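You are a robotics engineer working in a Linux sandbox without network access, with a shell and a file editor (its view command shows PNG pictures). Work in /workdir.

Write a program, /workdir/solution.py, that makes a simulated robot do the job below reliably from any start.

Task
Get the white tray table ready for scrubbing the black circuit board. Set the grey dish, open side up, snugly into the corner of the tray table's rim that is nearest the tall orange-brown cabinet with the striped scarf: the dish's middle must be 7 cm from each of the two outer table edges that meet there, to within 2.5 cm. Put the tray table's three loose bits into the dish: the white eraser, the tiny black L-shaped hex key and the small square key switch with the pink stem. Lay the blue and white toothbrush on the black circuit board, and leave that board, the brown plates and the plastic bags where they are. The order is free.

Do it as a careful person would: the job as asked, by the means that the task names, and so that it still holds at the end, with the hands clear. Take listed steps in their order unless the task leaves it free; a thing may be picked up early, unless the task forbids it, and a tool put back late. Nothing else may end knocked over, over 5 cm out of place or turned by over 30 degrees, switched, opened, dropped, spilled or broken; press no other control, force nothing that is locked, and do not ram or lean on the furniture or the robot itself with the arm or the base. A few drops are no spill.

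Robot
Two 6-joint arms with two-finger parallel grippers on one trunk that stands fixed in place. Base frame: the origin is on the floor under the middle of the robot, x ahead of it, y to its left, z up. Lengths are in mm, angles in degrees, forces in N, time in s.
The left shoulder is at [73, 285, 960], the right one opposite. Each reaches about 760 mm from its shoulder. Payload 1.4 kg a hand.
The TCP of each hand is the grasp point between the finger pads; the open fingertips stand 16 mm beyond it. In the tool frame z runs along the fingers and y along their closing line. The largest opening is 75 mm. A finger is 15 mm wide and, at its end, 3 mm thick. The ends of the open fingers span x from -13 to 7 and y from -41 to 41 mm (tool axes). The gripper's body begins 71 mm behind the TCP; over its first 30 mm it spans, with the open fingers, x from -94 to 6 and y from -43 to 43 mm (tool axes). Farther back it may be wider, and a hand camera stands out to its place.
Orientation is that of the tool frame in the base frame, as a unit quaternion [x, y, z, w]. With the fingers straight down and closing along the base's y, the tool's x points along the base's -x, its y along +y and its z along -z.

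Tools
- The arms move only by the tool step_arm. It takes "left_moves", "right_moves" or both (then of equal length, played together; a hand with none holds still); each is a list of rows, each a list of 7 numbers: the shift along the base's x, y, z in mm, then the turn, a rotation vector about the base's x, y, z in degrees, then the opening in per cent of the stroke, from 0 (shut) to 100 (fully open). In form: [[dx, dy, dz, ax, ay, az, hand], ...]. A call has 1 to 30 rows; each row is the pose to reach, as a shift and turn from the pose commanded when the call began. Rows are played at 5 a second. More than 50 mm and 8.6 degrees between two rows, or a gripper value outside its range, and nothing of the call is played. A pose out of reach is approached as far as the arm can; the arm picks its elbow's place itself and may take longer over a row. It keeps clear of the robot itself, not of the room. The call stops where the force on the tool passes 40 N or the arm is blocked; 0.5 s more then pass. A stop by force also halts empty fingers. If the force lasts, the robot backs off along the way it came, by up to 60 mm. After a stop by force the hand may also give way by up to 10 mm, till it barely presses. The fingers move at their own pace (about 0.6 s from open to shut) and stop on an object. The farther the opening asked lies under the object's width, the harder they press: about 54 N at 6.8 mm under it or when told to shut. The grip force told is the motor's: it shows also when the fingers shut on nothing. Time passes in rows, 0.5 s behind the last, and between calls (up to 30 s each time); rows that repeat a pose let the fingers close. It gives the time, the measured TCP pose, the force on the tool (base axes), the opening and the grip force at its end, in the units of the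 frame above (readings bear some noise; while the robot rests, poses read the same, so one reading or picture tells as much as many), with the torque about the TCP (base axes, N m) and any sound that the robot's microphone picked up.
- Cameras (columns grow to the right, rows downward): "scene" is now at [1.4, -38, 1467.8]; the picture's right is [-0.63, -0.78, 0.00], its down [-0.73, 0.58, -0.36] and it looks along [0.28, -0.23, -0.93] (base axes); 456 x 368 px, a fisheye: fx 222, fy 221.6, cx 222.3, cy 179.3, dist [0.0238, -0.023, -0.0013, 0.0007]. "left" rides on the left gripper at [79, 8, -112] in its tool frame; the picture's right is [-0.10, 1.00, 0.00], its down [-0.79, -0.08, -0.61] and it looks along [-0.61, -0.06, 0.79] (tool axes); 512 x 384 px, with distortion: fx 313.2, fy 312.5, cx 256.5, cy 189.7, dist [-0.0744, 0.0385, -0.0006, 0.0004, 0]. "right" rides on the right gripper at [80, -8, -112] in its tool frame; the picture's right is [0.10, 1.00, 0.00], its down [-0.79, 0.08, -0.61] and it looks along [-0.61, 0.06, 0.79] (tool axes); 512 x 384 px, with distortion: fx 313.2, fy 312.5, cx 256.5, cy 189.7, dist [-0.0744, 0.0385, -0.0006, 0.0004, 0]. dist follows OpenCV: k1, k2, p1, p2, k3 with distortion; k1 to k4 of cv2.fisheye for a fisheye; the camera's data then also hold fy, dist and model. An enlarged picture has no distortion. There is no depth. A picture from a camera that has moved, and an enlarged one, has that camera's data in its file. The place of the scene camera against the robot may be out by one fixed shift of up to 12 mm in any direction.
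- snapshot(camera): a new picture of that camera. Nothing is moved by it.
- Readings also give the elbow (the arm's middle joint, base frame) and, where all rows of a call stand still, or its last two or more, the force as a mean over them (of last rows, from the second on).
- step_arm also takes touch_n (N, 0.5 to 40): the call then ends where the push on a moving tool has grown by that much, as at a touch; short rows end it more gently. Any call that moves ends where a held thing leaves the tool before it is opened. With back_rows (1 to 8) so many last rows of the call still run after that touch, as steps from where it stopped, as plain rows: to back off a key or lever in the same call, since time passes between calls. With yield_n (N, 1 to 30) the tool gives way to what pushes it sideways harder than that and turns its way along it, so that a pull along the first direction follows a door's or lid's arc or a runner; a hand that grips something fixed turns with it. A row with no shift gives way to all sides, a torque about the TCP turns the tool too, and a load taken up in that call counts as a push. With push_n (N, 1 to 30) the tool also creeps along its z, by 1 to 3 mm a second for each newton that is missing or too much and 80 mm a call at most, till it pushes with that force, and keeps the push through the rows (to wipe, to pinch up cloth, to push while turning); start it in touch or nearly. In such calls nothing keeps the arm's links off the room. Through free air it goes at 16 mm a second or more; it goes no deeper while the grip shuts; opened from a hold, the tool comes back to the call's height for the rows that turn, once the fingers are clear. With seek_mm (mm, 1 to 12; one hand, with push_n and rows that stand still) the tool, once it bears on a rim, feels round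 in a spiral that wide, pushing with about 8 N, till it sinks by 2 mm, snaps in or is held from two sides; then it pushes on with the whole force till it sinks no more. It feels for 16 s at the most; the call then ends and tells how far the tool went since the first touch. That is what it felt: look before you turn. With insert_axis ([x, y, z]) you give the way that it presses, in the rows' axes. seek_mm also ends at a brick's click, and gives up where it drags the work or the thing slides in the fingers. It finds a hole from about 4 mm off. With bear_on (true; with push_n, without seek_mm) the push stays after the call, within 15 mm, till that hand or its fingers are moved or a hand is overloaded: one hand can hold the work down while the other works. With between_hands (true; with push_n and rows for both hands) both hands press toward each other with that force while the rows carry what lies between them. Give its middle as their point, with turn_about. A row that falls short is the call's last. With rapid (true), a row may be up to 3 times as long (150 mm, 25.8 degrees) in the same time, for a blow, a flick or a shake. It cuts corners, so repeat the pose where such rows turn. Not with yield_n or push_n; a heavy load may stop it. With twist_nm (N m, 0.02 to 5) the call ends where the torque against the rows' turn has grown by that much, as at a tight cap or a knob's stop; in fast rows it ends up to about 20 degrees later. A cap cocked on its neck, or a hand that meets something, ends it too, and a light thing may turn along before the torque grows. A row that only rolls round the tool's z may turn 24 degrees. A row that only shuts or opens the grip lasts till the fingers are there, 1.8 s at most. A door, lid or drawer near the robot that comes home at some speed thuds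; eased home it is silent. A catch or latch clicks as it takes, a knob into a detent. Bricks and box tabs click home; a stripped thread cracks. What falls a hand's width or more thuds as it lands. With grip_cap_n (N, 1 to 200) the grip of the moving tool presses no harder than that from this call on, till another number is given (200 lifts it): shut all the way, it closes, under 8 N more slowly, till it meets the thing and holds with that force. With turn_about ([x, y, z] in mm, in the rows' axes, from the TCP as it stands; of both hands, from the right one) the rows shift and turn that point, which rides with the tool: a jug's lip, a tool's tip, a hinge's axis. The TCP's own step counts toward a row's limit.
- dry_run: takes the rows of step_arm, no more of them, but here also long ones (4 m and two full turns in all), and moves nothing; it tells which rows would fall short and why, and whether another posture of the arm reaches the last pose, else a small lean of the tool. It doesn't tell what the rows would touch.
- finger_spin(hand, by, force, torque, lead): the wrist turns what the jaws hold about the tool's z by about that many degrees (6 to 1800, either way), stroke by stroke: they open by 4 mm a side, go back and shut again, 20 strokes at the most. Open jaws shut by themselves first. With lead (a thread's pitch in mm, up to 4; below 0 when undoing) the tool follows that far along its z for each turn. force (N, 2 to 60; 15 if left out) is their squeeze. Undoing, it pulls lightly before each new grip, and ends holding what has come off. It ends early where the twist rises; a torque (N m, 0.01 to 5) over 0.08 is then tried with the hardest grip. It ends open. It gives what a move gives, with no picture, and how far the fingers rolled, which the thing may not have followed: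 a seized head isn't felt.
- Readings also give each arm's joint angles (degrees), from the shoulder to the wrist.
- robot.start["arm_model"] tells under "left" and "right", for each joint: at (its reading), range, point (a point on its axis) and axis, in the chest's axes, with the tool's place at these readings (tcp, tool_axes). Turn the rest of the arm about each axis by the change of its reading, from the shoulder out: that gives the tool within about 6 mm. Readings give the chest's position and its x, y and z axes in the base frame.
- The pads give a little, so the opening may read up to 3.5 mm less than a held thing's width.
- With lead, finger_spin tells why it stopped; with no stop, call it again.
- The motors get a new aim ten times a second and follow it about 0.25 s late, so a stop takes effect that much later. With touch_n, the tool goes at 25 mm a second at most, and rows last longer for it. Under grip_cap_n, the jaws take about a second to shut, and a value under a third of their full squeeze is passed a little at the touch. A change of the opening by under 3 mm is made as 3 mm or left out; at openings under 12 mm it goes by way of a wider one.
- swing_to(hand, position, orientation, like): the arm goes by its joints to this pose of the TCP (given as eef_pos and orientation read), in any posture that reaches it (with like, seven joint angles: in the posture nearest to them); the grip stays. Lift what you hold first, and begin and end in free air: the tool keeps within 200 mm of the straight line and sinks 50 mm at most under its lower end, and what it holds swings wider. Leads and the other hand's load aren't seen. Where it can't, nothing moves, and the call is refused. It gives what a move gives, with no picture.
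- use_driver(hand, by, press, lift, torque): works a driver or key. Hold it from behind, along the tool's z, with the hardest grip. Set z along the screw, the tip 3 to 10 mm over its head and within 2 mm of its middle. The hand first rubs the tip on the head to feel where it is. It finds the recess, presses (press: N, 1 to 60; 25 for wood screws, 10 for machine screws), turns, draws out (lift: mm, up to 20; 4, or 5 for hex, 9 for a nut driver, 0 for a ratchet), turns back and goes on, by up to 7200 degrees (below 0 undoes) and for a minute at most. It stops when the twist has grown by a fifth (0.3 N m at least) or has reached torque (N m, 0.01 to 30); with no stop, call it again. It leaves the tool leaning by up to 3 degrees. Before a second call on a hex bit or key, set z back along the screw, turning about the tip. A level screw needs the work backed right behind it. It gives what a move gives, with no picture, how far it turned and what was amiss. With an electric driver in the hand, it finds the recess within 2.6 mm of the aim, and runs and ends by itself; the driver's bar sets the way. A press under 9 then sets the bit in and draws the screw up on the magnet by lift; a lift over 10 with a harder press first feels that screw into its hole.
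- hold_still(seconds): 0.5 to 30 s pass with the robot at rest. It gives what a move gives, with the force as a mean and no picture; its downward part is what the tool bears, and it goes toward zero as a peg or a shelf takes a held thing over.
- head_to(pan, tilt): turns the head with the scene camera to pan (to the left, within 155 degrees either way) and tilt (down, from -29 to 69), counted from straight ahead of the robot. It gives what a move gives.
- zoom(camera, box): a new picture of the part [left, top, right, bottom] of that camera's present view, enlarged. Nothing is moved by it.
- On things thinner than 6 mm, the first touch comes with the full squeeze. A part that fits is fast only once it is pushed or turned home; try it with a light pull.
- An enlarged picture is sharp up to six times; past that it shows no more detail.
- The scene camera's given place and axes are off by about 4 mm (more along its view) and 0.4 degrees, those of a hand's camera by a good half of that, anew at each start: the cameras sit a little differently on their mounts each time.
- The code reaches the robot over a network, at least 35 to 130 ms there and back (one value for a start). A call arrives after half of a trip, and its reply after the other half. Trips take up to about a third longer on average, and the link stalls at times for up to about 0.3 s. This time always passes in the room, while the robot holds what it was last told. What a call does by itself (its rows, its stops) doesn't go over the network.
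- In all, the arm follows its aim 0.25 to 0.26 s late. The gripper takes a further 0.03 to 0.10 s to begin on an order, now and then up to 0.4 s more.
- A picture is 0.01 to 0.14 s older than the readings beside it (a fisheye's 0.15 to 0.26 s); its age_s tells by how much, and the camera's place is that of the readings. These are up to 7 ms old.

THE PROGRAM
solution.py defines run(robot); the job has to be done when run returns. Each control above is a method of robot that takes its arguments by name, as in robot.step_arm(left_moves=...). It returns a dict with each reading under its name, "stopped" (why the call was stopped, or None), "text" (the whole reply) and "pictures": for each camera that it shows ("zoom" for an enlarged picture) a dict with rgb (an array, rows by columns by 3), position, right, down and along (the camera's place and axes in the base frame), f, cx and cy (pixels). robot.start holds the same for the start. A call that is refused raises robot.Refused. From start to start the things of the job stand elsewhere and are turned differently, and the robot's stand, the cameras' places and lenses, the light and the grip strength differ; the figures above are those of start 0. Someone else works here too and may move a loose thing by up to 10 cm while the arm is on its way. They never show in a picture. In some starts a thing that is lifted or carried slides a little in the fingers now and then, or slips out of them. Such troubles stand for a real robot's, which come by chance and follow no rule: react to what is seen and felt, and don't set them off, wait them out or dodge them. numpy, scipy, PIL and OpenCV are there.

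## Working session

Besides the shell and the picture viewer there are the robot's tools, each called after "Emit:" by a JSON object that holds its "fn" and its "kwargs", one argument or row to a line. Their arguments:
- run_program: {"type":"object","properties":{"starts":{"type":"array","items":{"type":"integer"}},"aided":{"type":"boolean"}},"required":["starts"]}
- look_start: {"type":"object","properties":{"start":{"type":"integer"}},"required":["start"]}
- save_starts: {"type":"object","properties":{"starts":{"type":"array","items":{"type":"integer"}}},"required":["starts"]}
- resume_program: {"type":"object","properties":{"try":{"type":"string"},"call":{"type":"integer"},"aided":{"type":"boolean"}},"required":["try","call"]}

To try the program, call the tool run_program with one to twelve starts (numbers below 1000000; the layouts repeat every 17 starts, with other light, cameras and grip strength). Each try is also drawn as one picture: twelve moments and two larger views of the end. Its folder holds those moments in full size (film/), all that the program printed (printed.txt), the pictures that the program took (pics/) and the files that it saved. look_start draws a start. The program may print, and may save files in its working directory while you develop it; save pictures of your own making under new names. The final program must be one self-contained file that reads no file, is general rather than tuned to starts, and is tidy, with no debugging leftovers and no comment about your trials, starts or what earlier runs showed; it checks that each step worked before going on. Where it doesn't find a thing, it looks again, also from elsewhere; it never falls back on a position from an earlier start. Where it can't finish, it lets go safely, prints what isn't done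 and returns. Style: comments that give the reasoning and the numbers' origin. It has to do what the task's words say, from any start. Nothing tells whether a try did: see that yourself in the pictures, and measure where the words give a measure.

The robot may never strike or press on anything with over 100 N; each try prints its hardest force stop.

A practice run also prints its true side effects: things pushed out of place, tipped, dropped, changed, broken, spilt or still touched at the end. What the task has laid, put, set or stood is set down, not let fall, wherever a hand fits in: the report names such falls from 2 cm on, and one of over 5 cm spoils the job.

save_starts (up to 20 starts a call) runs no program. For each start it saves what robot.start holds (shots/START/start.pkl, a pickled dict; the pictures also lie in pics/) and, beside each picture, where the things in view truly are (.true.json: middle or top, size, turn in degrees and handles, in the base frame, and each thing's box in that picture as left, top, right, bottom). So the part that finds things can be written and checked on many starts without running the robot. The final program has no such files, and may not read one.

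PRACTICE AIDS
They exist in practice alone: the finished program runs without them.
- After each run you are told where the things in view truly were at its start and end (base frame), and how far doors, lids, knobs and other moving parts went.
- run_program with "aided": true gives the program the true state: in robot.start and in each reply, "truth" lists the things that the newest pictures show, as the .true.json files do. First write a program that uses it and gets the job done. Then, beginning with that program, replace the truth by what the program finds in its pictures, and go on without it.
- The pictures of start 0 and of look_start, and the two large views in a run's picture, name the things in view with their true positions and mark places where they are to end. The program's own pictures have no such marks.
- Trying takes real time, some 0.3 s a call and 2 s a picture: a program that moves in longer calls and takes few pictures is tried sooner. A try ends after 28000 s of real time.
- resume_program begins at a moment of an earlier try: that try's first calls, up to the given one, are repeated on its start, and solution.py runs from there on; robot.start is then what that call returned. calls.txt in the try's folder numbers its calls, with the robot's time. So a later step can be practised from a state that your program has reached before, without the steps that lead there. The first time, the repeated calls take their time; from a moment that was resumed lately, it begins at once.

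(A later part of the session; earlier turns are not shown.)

```bash
cd /workdir; ls -R runs | head -80; cut -c1-600 runs/002_start0/printed.txt; cat runs/002_start0/calls.txt | cut -c1-150
```

```text
runs:
002_start0

runs/002_start0:
calls.txt
film
film.png
log.pkl
pics
printed.txt
solution.py

runs/002_start0/film:
00_0s.png
01_0s.png
02_4s.png
03_4s.png
04_11s.png
05_11s.png
06_16s.png
07_16s.png
08_21s.png
09_21s.png
10_21s.png
11_21s.png

runs/002_start0/pics:
000_left.json
000_left.png
000_right.json
000_right.png
000_scene.json
000_scene.png
003_scene.json
003_scene.png
004_zoom.json
004_zoom.png
005_zoom.json
005_zoom.png
007_right.json
007_right.png
009_right.json
009_right.png
011_right.json
011_right.png
014_right.json
014_right.png
016_right.json
016_right.png
019_right.json
019_right.png
021_right.json
021_right.png
022_zoom.json
022_zoom.png
024_right.json
024_right.png
027_right.json
027_right.png
start 0.0 None ['scene', 'right', 'left'] [301.1, -255.1, 957.4] [0.001, 1.0, 0.004, 0.003] [-0.3, -0.6, -0.7]
['Refused', 'start']
away 2.6 None [] [290.0, -377.8, 979.4] [0.002, 1.0, 0.0, 0.003] [-2.9, 1.0, -2.6]
time_s: 2.6
left_eef_pos: [283.5, 259.6, 958.6]
left_orientation: [0.0, 1.0, 0.004, 0.001]
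left_ft_force: [3.0, 0.4, 1.6]
left_moment: [0.07, -0.02, 0.07]
left_opening: 75.0
left_grip_force: 0.1
left_joint angles: [8.9, -0.1, 0.0, 109.6, 70.5, 90.5, 8.9]
left_elbow: [79.1, 297.2, 1224.0]
right_eef_pos: [290.0, -377.8, 979.4]
right_orientation: [0.002, 1.0, 0.0, 0.003]
right_ft_force: [-2.9, 1.0, -2.6]
right_moment: [-0.04, -0.02, -0.05]
right_opening: 75.0
right_grip_force: 0.1
right_joint angles: [-16.0, 2.4, 0.0, 102.2, 75.0, 89.9, -15.7]
right_elbow: [89.9, -309.0, 1223.9]
left joints allow a turn about the tool's z of: [130.0, -110.0]
right joints allow a turn about the tool's z of: [140.0, -100.0]
chest position: [-0.1, 0.0, 960.0]
chest axes: [[1.0, 0.0, 0.0], [0.0, 1.0, 0.0], [0.0, 0.0, 1.0]]
head pan, tilt: [-38.7, 68.8]
head 3.9 None [] [289.6, -378.3, 979.7] [0.003, 1.0, 0.0, 0.003] [-2.5, 1.6, -1.1]
time_s: 3.9
left_eef_pos: [283.4, 259.8, 958.6]
left_orientation: [-0.001, 1.0, 0.004, 0.0]
left_ft_force: [1.7, -0.9, 0.2]
left_moment: [0.06, -0.08, 0.01]
left_opening: 75.0
left_grip_force: 0.1
left_joint angles: [8.9, -0.1, 0.0, 109.6, 70.5, 90.5, 8.9]
left_elbow: [79.1, 297.2, 1224.0]
right_eef_pos: [289.6, -378.3, 979.7]
right_orientation: [0.003, 1.0, 0.0, 0.003]
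right_ft_force: [-2.5, 1.6, -1.1]
right_moment: [0.0, -0.04, -0.07]
right_opening: 75.0
right_grip_force: 0.1
right_joint angles: [-16.1, 2.4, 0.0, 102.1, 75.1, 89.9, -15.8]
right_elbow: [89.9, -309.0, 1223.9]
chest position: [-0.1, 0.0, 960.0]
chest axes: [[1.0, 0.0, 0.0], [0.0, 1.0, 0.0], [0.0, 0.0, 1.0]]
head pan, tilt: [-17.0, 54.9]
snap None None ['scene'] None None None
taken
zoom None None ['zoom'] None None None
2.83 times; it has an f, cx and cy of its own {'position': array([  30.3,  -23.4, 1484.8]), 'right': array([-0.293 , -0.9561,  0.    ]), 'down': array([-0.7826,  0.2398, -0.5745]), 'along': array([ 0.5493, -0.1683, -0.8185]), 'f': 628.3, 'cx': 218.9, 'cy': 225.6, 'age_s': 0.226} (456, 456, 3)
zoom None None ['zoom'] None None None
5.91 times; it has an f, cx and cy of its own {'position': array([  30.3,  -23.4, 1484.8]), 'right': array([-0.293 , -0.9561,  0.    ]), 'down': array([-0.7826,  0.2398, -0.5746]), 'along': array([ 0.5493, -0.1683, -0.8185]), 'f': 1311.9, 'cx': 193.0, 'cy': 217.4, 'age_s': 0.22} (456, 456, 3)
hover 6.2 None [] [397.9, -201.4, 902.5] [0.001, 1.0, 0.003, 0.001] [-7.7, -2.6, -1.0]
[400, -200, 900] 0
snap None None ['right'] None None None
hover 7.4 None [] [443.8, -179.8, 853.4] [0.0, 1.0, 0.002, -0.001] [-6.5, -3.3, -0.3]
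[446, -179, 850] 0
snap None None ['right'] None None None
hover 8.4 None [] [448.4, -178.2, 806.0] [0.0, 1.0, 0.004, 0.005] [1.0, -1.0, 3.4]
[446, -179, 800] 0
snap None None ['right'] None None None
hover 10.5 None [] [448.4, -180.2, 800.2] [-0.336, 0.942, -0.001, 0.001] [7.6, 2.0, 0.2]
[446, -179, 800] 40
snap None None ['right'] None None None
hover 13.9 None [] [444.0, -178.2, 795.2] [0.338, 0.941, -0.004, -0.008] [2.1, 1.2, -1.4]
[446, -179, 800] -40
snap None None ['right'] None None None
hover 16.0 None [] [359.9, -201.2, 797.1] [0.003, 1.0, -0.002, -0.004] [6.2, 1.4, -2.2]
[360, -200, 800] 0
snap None None ['right'] None None None
hover 17.6 None [] [500.7, -197.1, 803.8] [0.0, 1.0, 0.001, 0.004] [-11.1, -1.0, 0.0]
[500, -200, 800] 0
snap None None ['right'] None None None
zoom None None ['zoom'] None None None
1.96 times; it has an f, cx and cy of its own {'position': array([ 420.1, -205.5,  915.1]), 'right': array([-0.0973,  0.9952, -0.    ]), 'down': array([0.7821, 0.0766, 0.6183]), 'along': array([ 0.6154,  0.0601, -0.7859]), 'f': 613.0, 'cx': 257.2, 'cy': 259.7, 'age_s': 0.025} (384, 512, 3)
shut 19.6 None [] [501.7, -197.6, 803.9] [0.001, 1.0, 0.001, 0.004] [-1.7, 0.0, 1.3]
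time_s: 19.6
left_eef_pos: [283.0, 260.0, 958.5]
left_orientation: [-0.001, 1.0, 0.004, 0.0]
left_ft_force: [1.4, -0.7, 0.7]
left_mean force: [1.79, -0.7, 0.39]
left_moment: [0.08, -0.07, 0.0]
left_opening: 75.0
left_grip_force: 0.1
left_joint angles: [8.8, -0.1, 0.0, 109.7, 70.6, 90.5, 8.9]
left_elbow: [79.1, 297.2, 1224.0]
right_eef_pos: [501.7, -197.6, 803.9]
right_orientation: [0.001, 1.0, 0.001, 0.004]
right_ft_force: [-1.7, 0.0, 1.3]
right_mean force: [-3.79, -0.41, 0.46]
right_moment: [0.03, -0.02, -0.03]
right_opening: 0.0
right_grip_force: 41.8
right_joint angles: [11.9, 59.3, 0.0, 56.0, 64.2, 90.1, 12.0]
right_elbow: [302.1, -248.9, 1094.9]
right joints allow a turn about the tool's z of: [110.0, -130.0]
chest position: [-0.1, 0.0, 960.0]
chest axes: [[1.0, 0.0, 0.0], [0.0, 1.0, 0.0], [0.0, 0.0, 1.0]]
head pan, tilt: [-17.0, 54.9]
snap None None ['right'] None None None
half 21.2 None [] [501.5, -197.4, 803.9] [0.0, 1.0, 0.0, 0.004] [-4.0, -0.8, 0.8]
time_s: 21.2
left_eef_pos: [283.0, 260.0, 958.5]
left_orientation: [-0.001, 1.0, 0.004, 0.0]
left_ft_force: [2.1, -0.8, 0.1]
left_mean force: [1.99, -0.72, 0.27]
left_moment: [0.03, -0.04, 0.01]
left_opening: 75.0
left_grip_force: 0.0
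left_joint angles: [8.8, -0.1, 0.0, 109.7, 70.6, 90.5, 8.9]
left_elbow: [79.1, 297.2, 1224.0]
right_eef_pos: [501.5, -197.4, 803.9]
right_orientation: [0.0, 1.0, 0.0, 0.004]
right_ft_force: [-4.0, -0.8, 0.8]
right_mean force: [-5.07, -0.62, 0.46]
right_moment: [0.03, 0.0, 0.0]
right_opening: 25.9
right_grip_force: 0.1
right_joint angles: [12.0, 59.3, 0.0, 56.0, 64.2, 90.1, 12.0]
right_elbow: [302.1, -248.9, 1094.9]
right joints allow a turn about the tool's z of: [110.0, -130.0]
chest position: [-0.1, 0.0, 960.0]
chest axes: [[1.0, 0.0, 0.0], [0.0, 1.0, 0.0], [0.0, 0.0, 1.0]]
head pan, tilt: [-17.0, 54.9]
snap None None ['right'] None None None
{'stopped': None, 'text': "right hand would fall short: row 1 (row 1: the arm can't take that pose from this posture; short by 102.0 mm and 0.0 degrees; no clear posture reaches the last pose from here; it does with the tool turned by [0.0, -30.0, 0.0] degrees about the base axes)", 'right hand would fall short': "row 1 (row 1: the arm can't take that pose from this posture; short by 102.0 mm and 0.0 degrees; no clear posture reaches the last pose from here; it does with the tool turned by [0.0, -30.0, 0.0] degrees about the base axes)", 'truth': [{'name': 'grey test dish', 'centre': [521.0, -
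1 2.6 s step_arm
2 3.9 s head_to
3 3.9 s snapshot
4 4.0 s zoom
5 4.0 s zoom
6 6.2 s step_arm
7 6.2 s snapshot
8 7.4 s step_arm
9 7.5 s snapshot
10 8.4 s step_arm
11 8.5 s snapshot
12 10.5 s step_arm
13 10.6 s snapshot
14 13.9 s step_arm
15 14.0 s snapshot
16 16.0 s step_arm
17 16.0 s snapshot
18 17.6 s step_arm
19 17.6 s snapshot
20 17.6 s zoom
21 19.6 s step_arm
22 19.7 s snapshot
23 21.2 s step_arm
24 21.3 s snapshot
25 21.3 s dry_run
```

```bash
cd /workdir; cat > tmp/mont.py <<'E'
import sys
from PIL import Image, ImageDraw
def mont(files,out,cols=3,scale=1):
    ims=[Image.open(f).convert('RGB') for f in files]
    if scale!=1: ims=[i.resize((int(i.width*scale),int(i.height*scale)),Image.LANCZOS) for i in ims]
    w=max(i.width for i in ims); h=max(i.height for i in ims)
    rows=(len(ims)+cols-1)//cols
    M=Image.new('RGB',(w*cols,h*rows))
    for i,(f,im) in enumerate(zip(files,ims)):
        ImageDraw.Draw(im).text((5,5),'/'.join(f.split('/')[-3::2]),fill=(255,255,0))
        M.paste(im,((i%cols)*w,(i//cols)*h))
    M.save(out)
if __name__=='__main__':
    mont(sys.argv[4:],sys.argv[1],int(sys.argv[2]),float(sys.argv[3]))
E
P=runs/002_start0/pics
python3 tmp/mont.py tmp/a.png 3 1.2 $P/003_scene.png $P/004_zoom.png $P/005_zoom.png
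python3 tmp/mont.py tmp/b.png 3 1 $P/007_right.png $P/009_right.png $P/011_right.png $P/014_right.png $P/016_right.png $P/021_right.png $P/022_zoom.png $P/024_right.png $P/027_right.png
```

```text
(no output)
```

View /workdir/tmp/a.png

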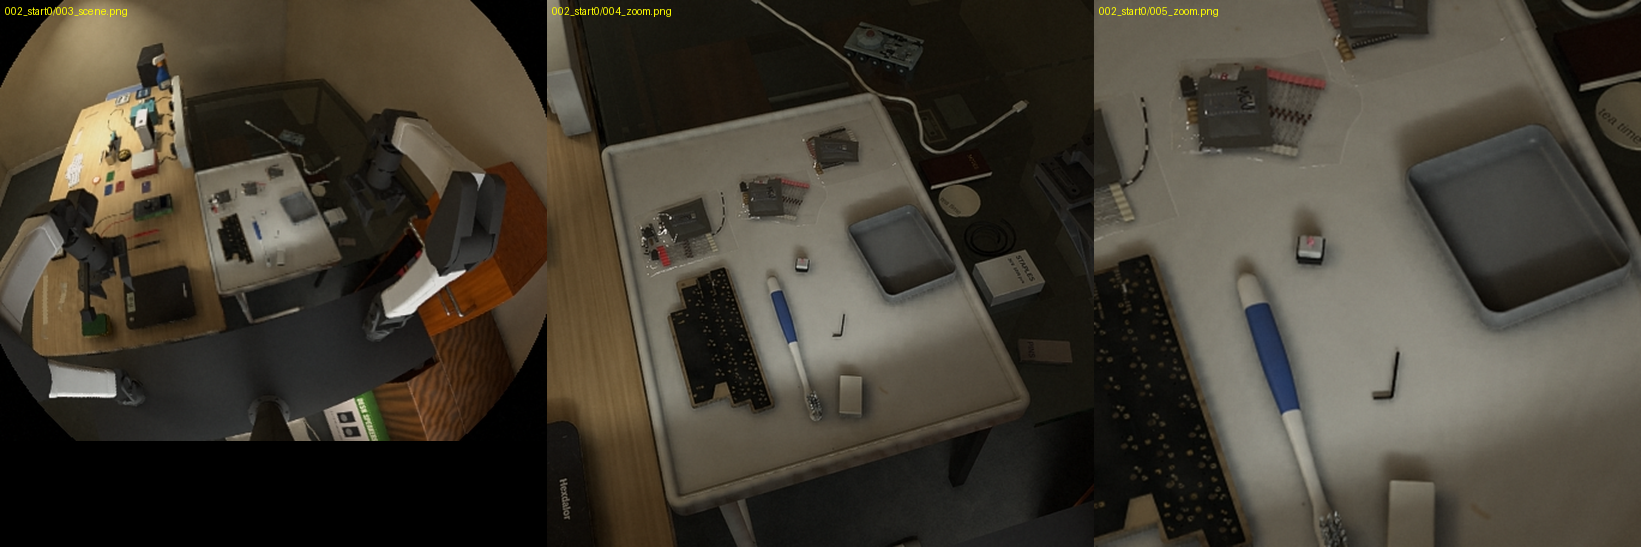

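View /workdir/tmp/b.png

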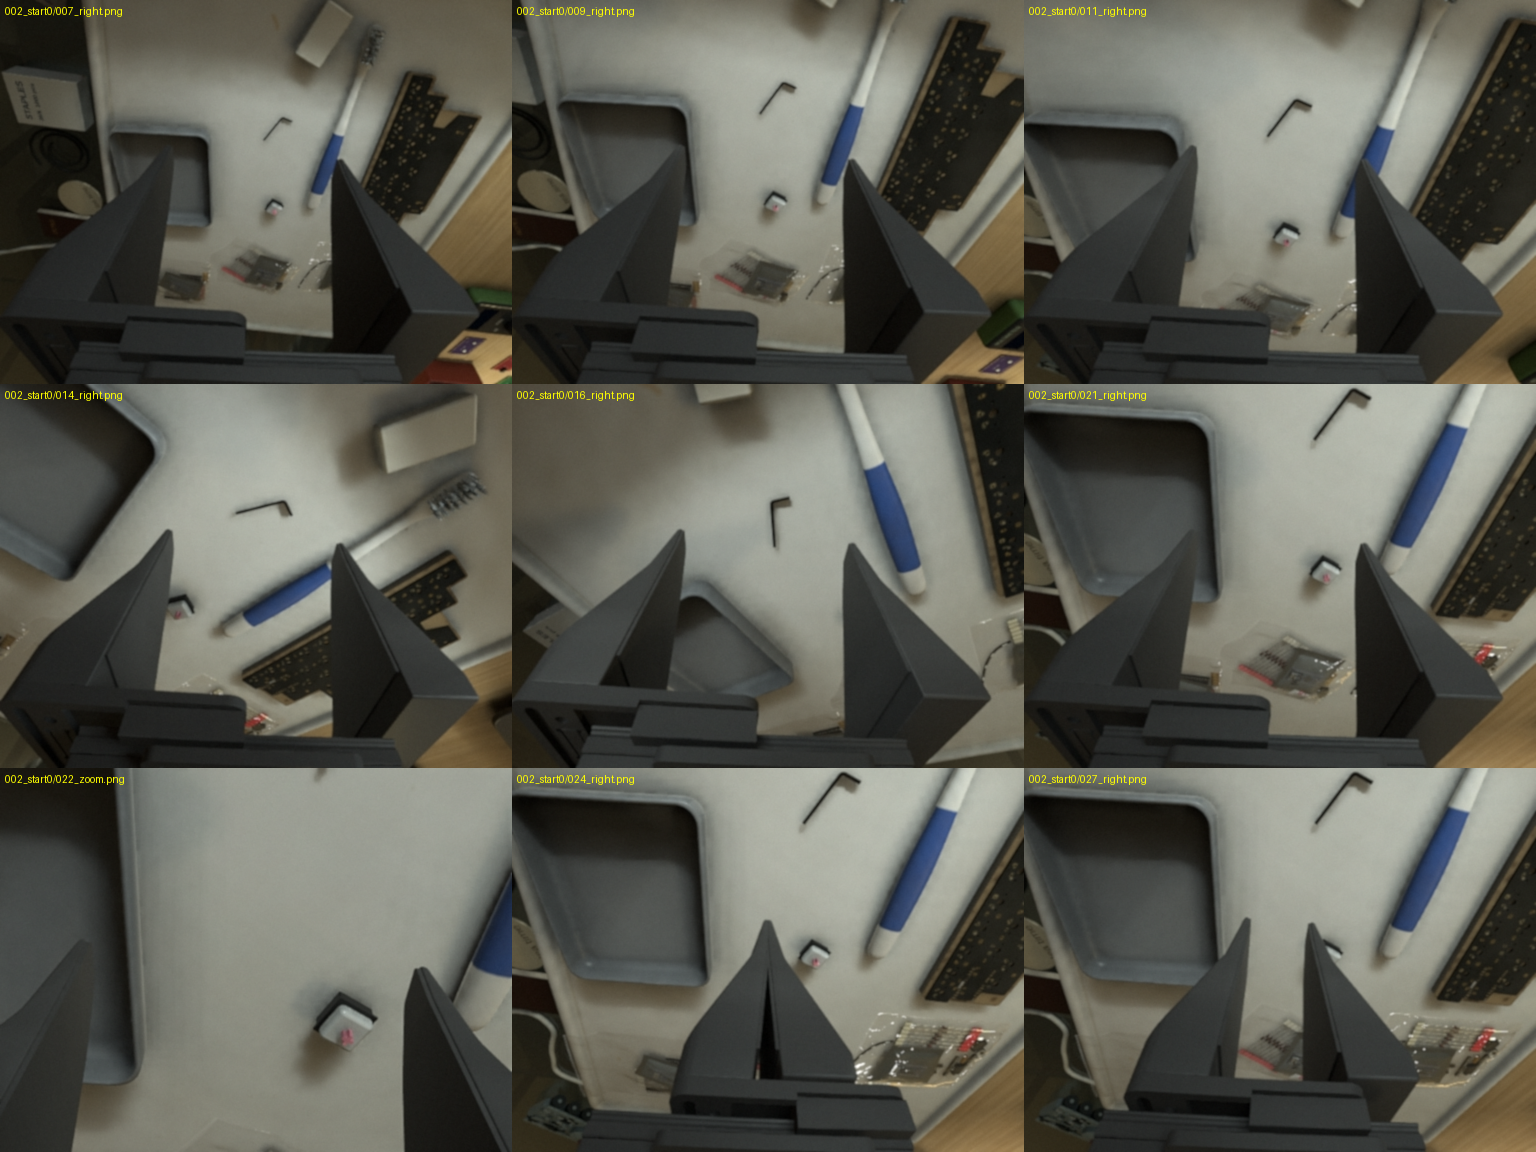

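```bash
cd /workdir; cat > tmp/lib.py <<'E'
import numpy as np, cv2, pickle
from scipy.spatial.transform import Rotation as Rot
def camR(p):
    R=np.stack([p['right'],p['down'],p['along']],1).astype(float)
    u,_,vt=np.linalg.svd(R); return u@vt
def project(p,P,R=None,c=None):
    R=camR(p) if R is None else R; c=np.array(p['position'],float) if c is None else c
    q=(np.asarray(P,float)-c)@R
    x=q[...,0]/q[...,2]; y=q[...,1]/q[...,2]
    d=p.get('dist')
    if d is not None:
        if p['model']=='fisheye':
            r=np.hypot(x,y); th=np.arctan(r); t2=th*th
            s=th*(1+d[0]*t2+d[1]*t2**2+d[2]*t2**3+d[3]*t2**4)/np.maximum(r,1e-9); x,y=x*s,y*s
        else:
            r2=x*x+y*y; k=1+d[0]*r2+d[1]*r2**2+d[4]*r2**3
            x,y=x*k+2*d[2]*x*y+d[3]*(r2+2*x*x), y*k+d[2]*(r2+2*y*y)+2*d[3]*x*y
    return np.stack([p['f']*x+p['cx'],p.get('fy',p['f'])*y+p['cy']],-1)
def topdown(p,x0,x1,y0,y1,z=740,s=1.0,R=None,c=None):
    xs=np.arange(x1,x0,-1/s); ys=np.arange(y1,y0,-1/s)
    X,Y=np.meshgrid(xs,ys,indexing='ij')
    uv=project(p,np.stack([X,Y,np.full_like(X,z)],-1),R,c).astype(np.float32)
    return cv2.remap(p['rgb'],uv[...,0],uv[...,1],cv2.INTER_CUBIC)
def boxpts(t):
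    c=np.array(t['centre']); s=np.array(t['size'])/2; R=Rot.from_euler('z',t['yaw'],degrees=True)
    return c+R.apply(np.array([[a,b,d] for d in(-1,1) for a,b in((1,1),(1,-1),(-1,-1),(-1,1))])*s)
def save(f,im): cv2.imwrite(f,im[...,::-1] if im.ndim==3 else im)
E
cat > tmp/a1.py <<'E'
from lib import *
L=pickle.load(open('../runs/002_start0/log.pkl','rb'))
T={t['name']:t for t in L[0][1]['truth']}
z=L[4][1]['pictures']['zoom']
s=2
im=topdown(z,250,850,-400,100,s=s)
im=np.clip(im*1.5,0,255).astype(np.uint8)
def px(P): return (int(round((100-P[1])*s)),int(round((850-P[0])*s)))
for n in ['grey test dish','white eraser','small hex key','pink stem key switch','flux brush','black circuit board']:
    b=boxpts(T[n])[:4]
    cv2.polylines(im,[np.array([px(p) for p in b])],True,(255,0,0),1)
cv2.rectangle(im,px([290,-350]),px([810,50]),(0,255,0),1)
cv2.rectangle(im,px([312,-330]),px([788,30]),(0,255,0),1)
save('a.png',im)
E
cd tmp; python3 a1.py
```

```text
(no output)
```

View /workdir/tmp/a.png

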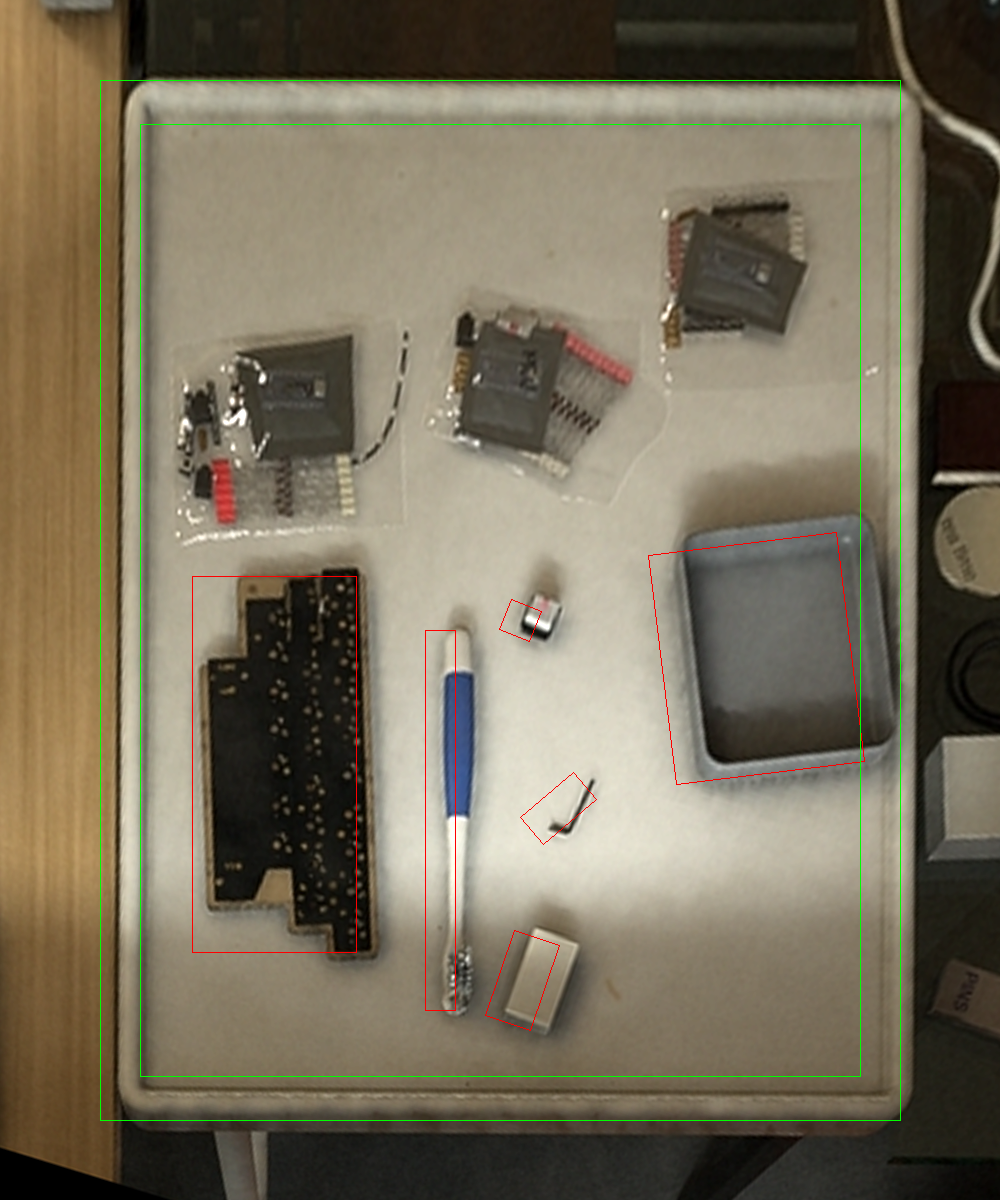

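```bash
cd /workdir; cat > solution.py <<'E'
import numpy as np, pickle, time
from scipy.spatial.transform import Rotation as Rot
LOG=[]
DOWN=Rot.from_quat([0,1,0,0])
def ori(yaw,lean): return Rot.from_euler('z',yaw,degrees=True)*Rot.from_euler('y',-lean,degrees=True)*DOWN
def run(robot):
    s=robot.start
    T={t['name']:t for t in s['truth']}
    state={'last':s}
    def keep(tag,r):
        LOG.append((tag,r,{k:v for k,v in state['last'].items() if k not in('pictures','truth','text','arm_model')},[cmd['right'][0].copy(),cmd['right'][1].as_quat()]))
        for t in r.get('truth',[]): T[t['name']]=t
        return r
    cmd={h:[np.array(s[h+'_eef_pos'],float),Rot.from_quat(s[h+'_orientation'])] for h in ('left','right')}
    keep('start',s)
    def rows(h,p,R,op,n=None):
        d=np.array(p,float)-cmd[h][0]; w=(R*cmd[h][1].inv()).as_rotvec(degrees=True)
        n=n or max(2,int(np.ceil(max(np.linalg.norm(d)/30,np.linalg.norm(w)/6))))
        cmd[h]=[np.array(p,float),R]
        return [[*(d*k/n),*(w*k/n),op] for k in range(1,n+1)]
    def go(p,R,op=100):
        rr=rows('right',p,R,op); r=robot.step_arm(right_moves=rr+[rr[-1]]*2); state['last']=r
        print(np.round(p),r['stopped'],r['right_eef_pos'],r['right_joint angles'],r['right_ft_force'])
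        return r
    state['last']=robot.step_arm(left_moves=rows('left',[280,260,960],DOWN,100,10),right_moves=rows('right',[270,-390,980],DOWN,100,10))
    robot.head_to(pan=0,tilt=55)
    keep('scene',robot.snapshot(camera='scene'))
    keep('szoom',robot.zoom(camera='scene',box=[190,110,350,270]))
    for b in ([200,125,280,205],[260,125,340,205],[200,180,280,260],[260,180,340,260]):
        keep('stile',robot.zoom(camera='scene',box=b))
    tx,ty=T['white tray table']['top'][:2]; ox,oy=tx-550,ty+150
    poses=[([300,-200,950],0,0),([340,-150,900],0,0),([400,-200,900],0,0),([400,-200,900],45,0),([400,-200,900],90,0),([400,-200,830],90,0),([400,-200,830],45,0),([400,-200,830],0,0),
      ([400,-200,830],-45,0),([400,-200,830],-80,0),([400,-200,830],0,0),([400,-200,800],0,0),([400,-200,830],0,0),([400,-120,830],0,0),([400,-200,830],0,0),([400,-280,830],0,0),([400,-200,830],0,0),
      ([340,-200,830],0,0),([400,-200,830],0,0),([460,-200,830],0,0),([460,-200,830],0,15),([540,-200,830],0,20),([540,-200,800],0,20),([470,-60,820],0,20),([400,-200,830],0,0)]
    for p,yaw,lean in poses:
        go(np.array(p)+[ox,oy,0],ori(yaw,lean)); keep('hand',robot.snapshot(camera='right'))
    if abs(s['right_eef_pos'][0]-301.1)<.2:
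        go([360,-260,800],DOWN)
        keep('hzoom',robot.zoom(camera='right',box=[110,120,238,216])); keep('hzoom',robot.zoom(camera='right',box=[280,130,408,226]))
        for n,yaws in (('small hex key',(0,60)),('pink stem key switch',(0,)),('white eraser',(0,))):
            for yaw in yaws:
                c=np.array(T[n]['centre']); R=ori(yaw,15 if c[0]>500 else 0)
                go(c+[0,0,50]+R.apply([12,0,0]),R); keep('hand',robot.snapshot(camera='right')); keep('hzoom',robot.zoom(camera='right',box=[192,70,320,166]))
        for p,yaw in (([330,-310,800],0),([330,-310,800],-90),([380,-120,800],90),([480,-120,800],90),([460,-270,810],0)):
            go(p,ori(yaw,0)); keep('hand',robot.snapshot(camera='right')); keep('hzoom',robot.zoom(camera='right',box=[128,20,384,212]))
    pickle.dump(LOG,open('log.pkl','wb'))
E
```

```text
(no output)
```

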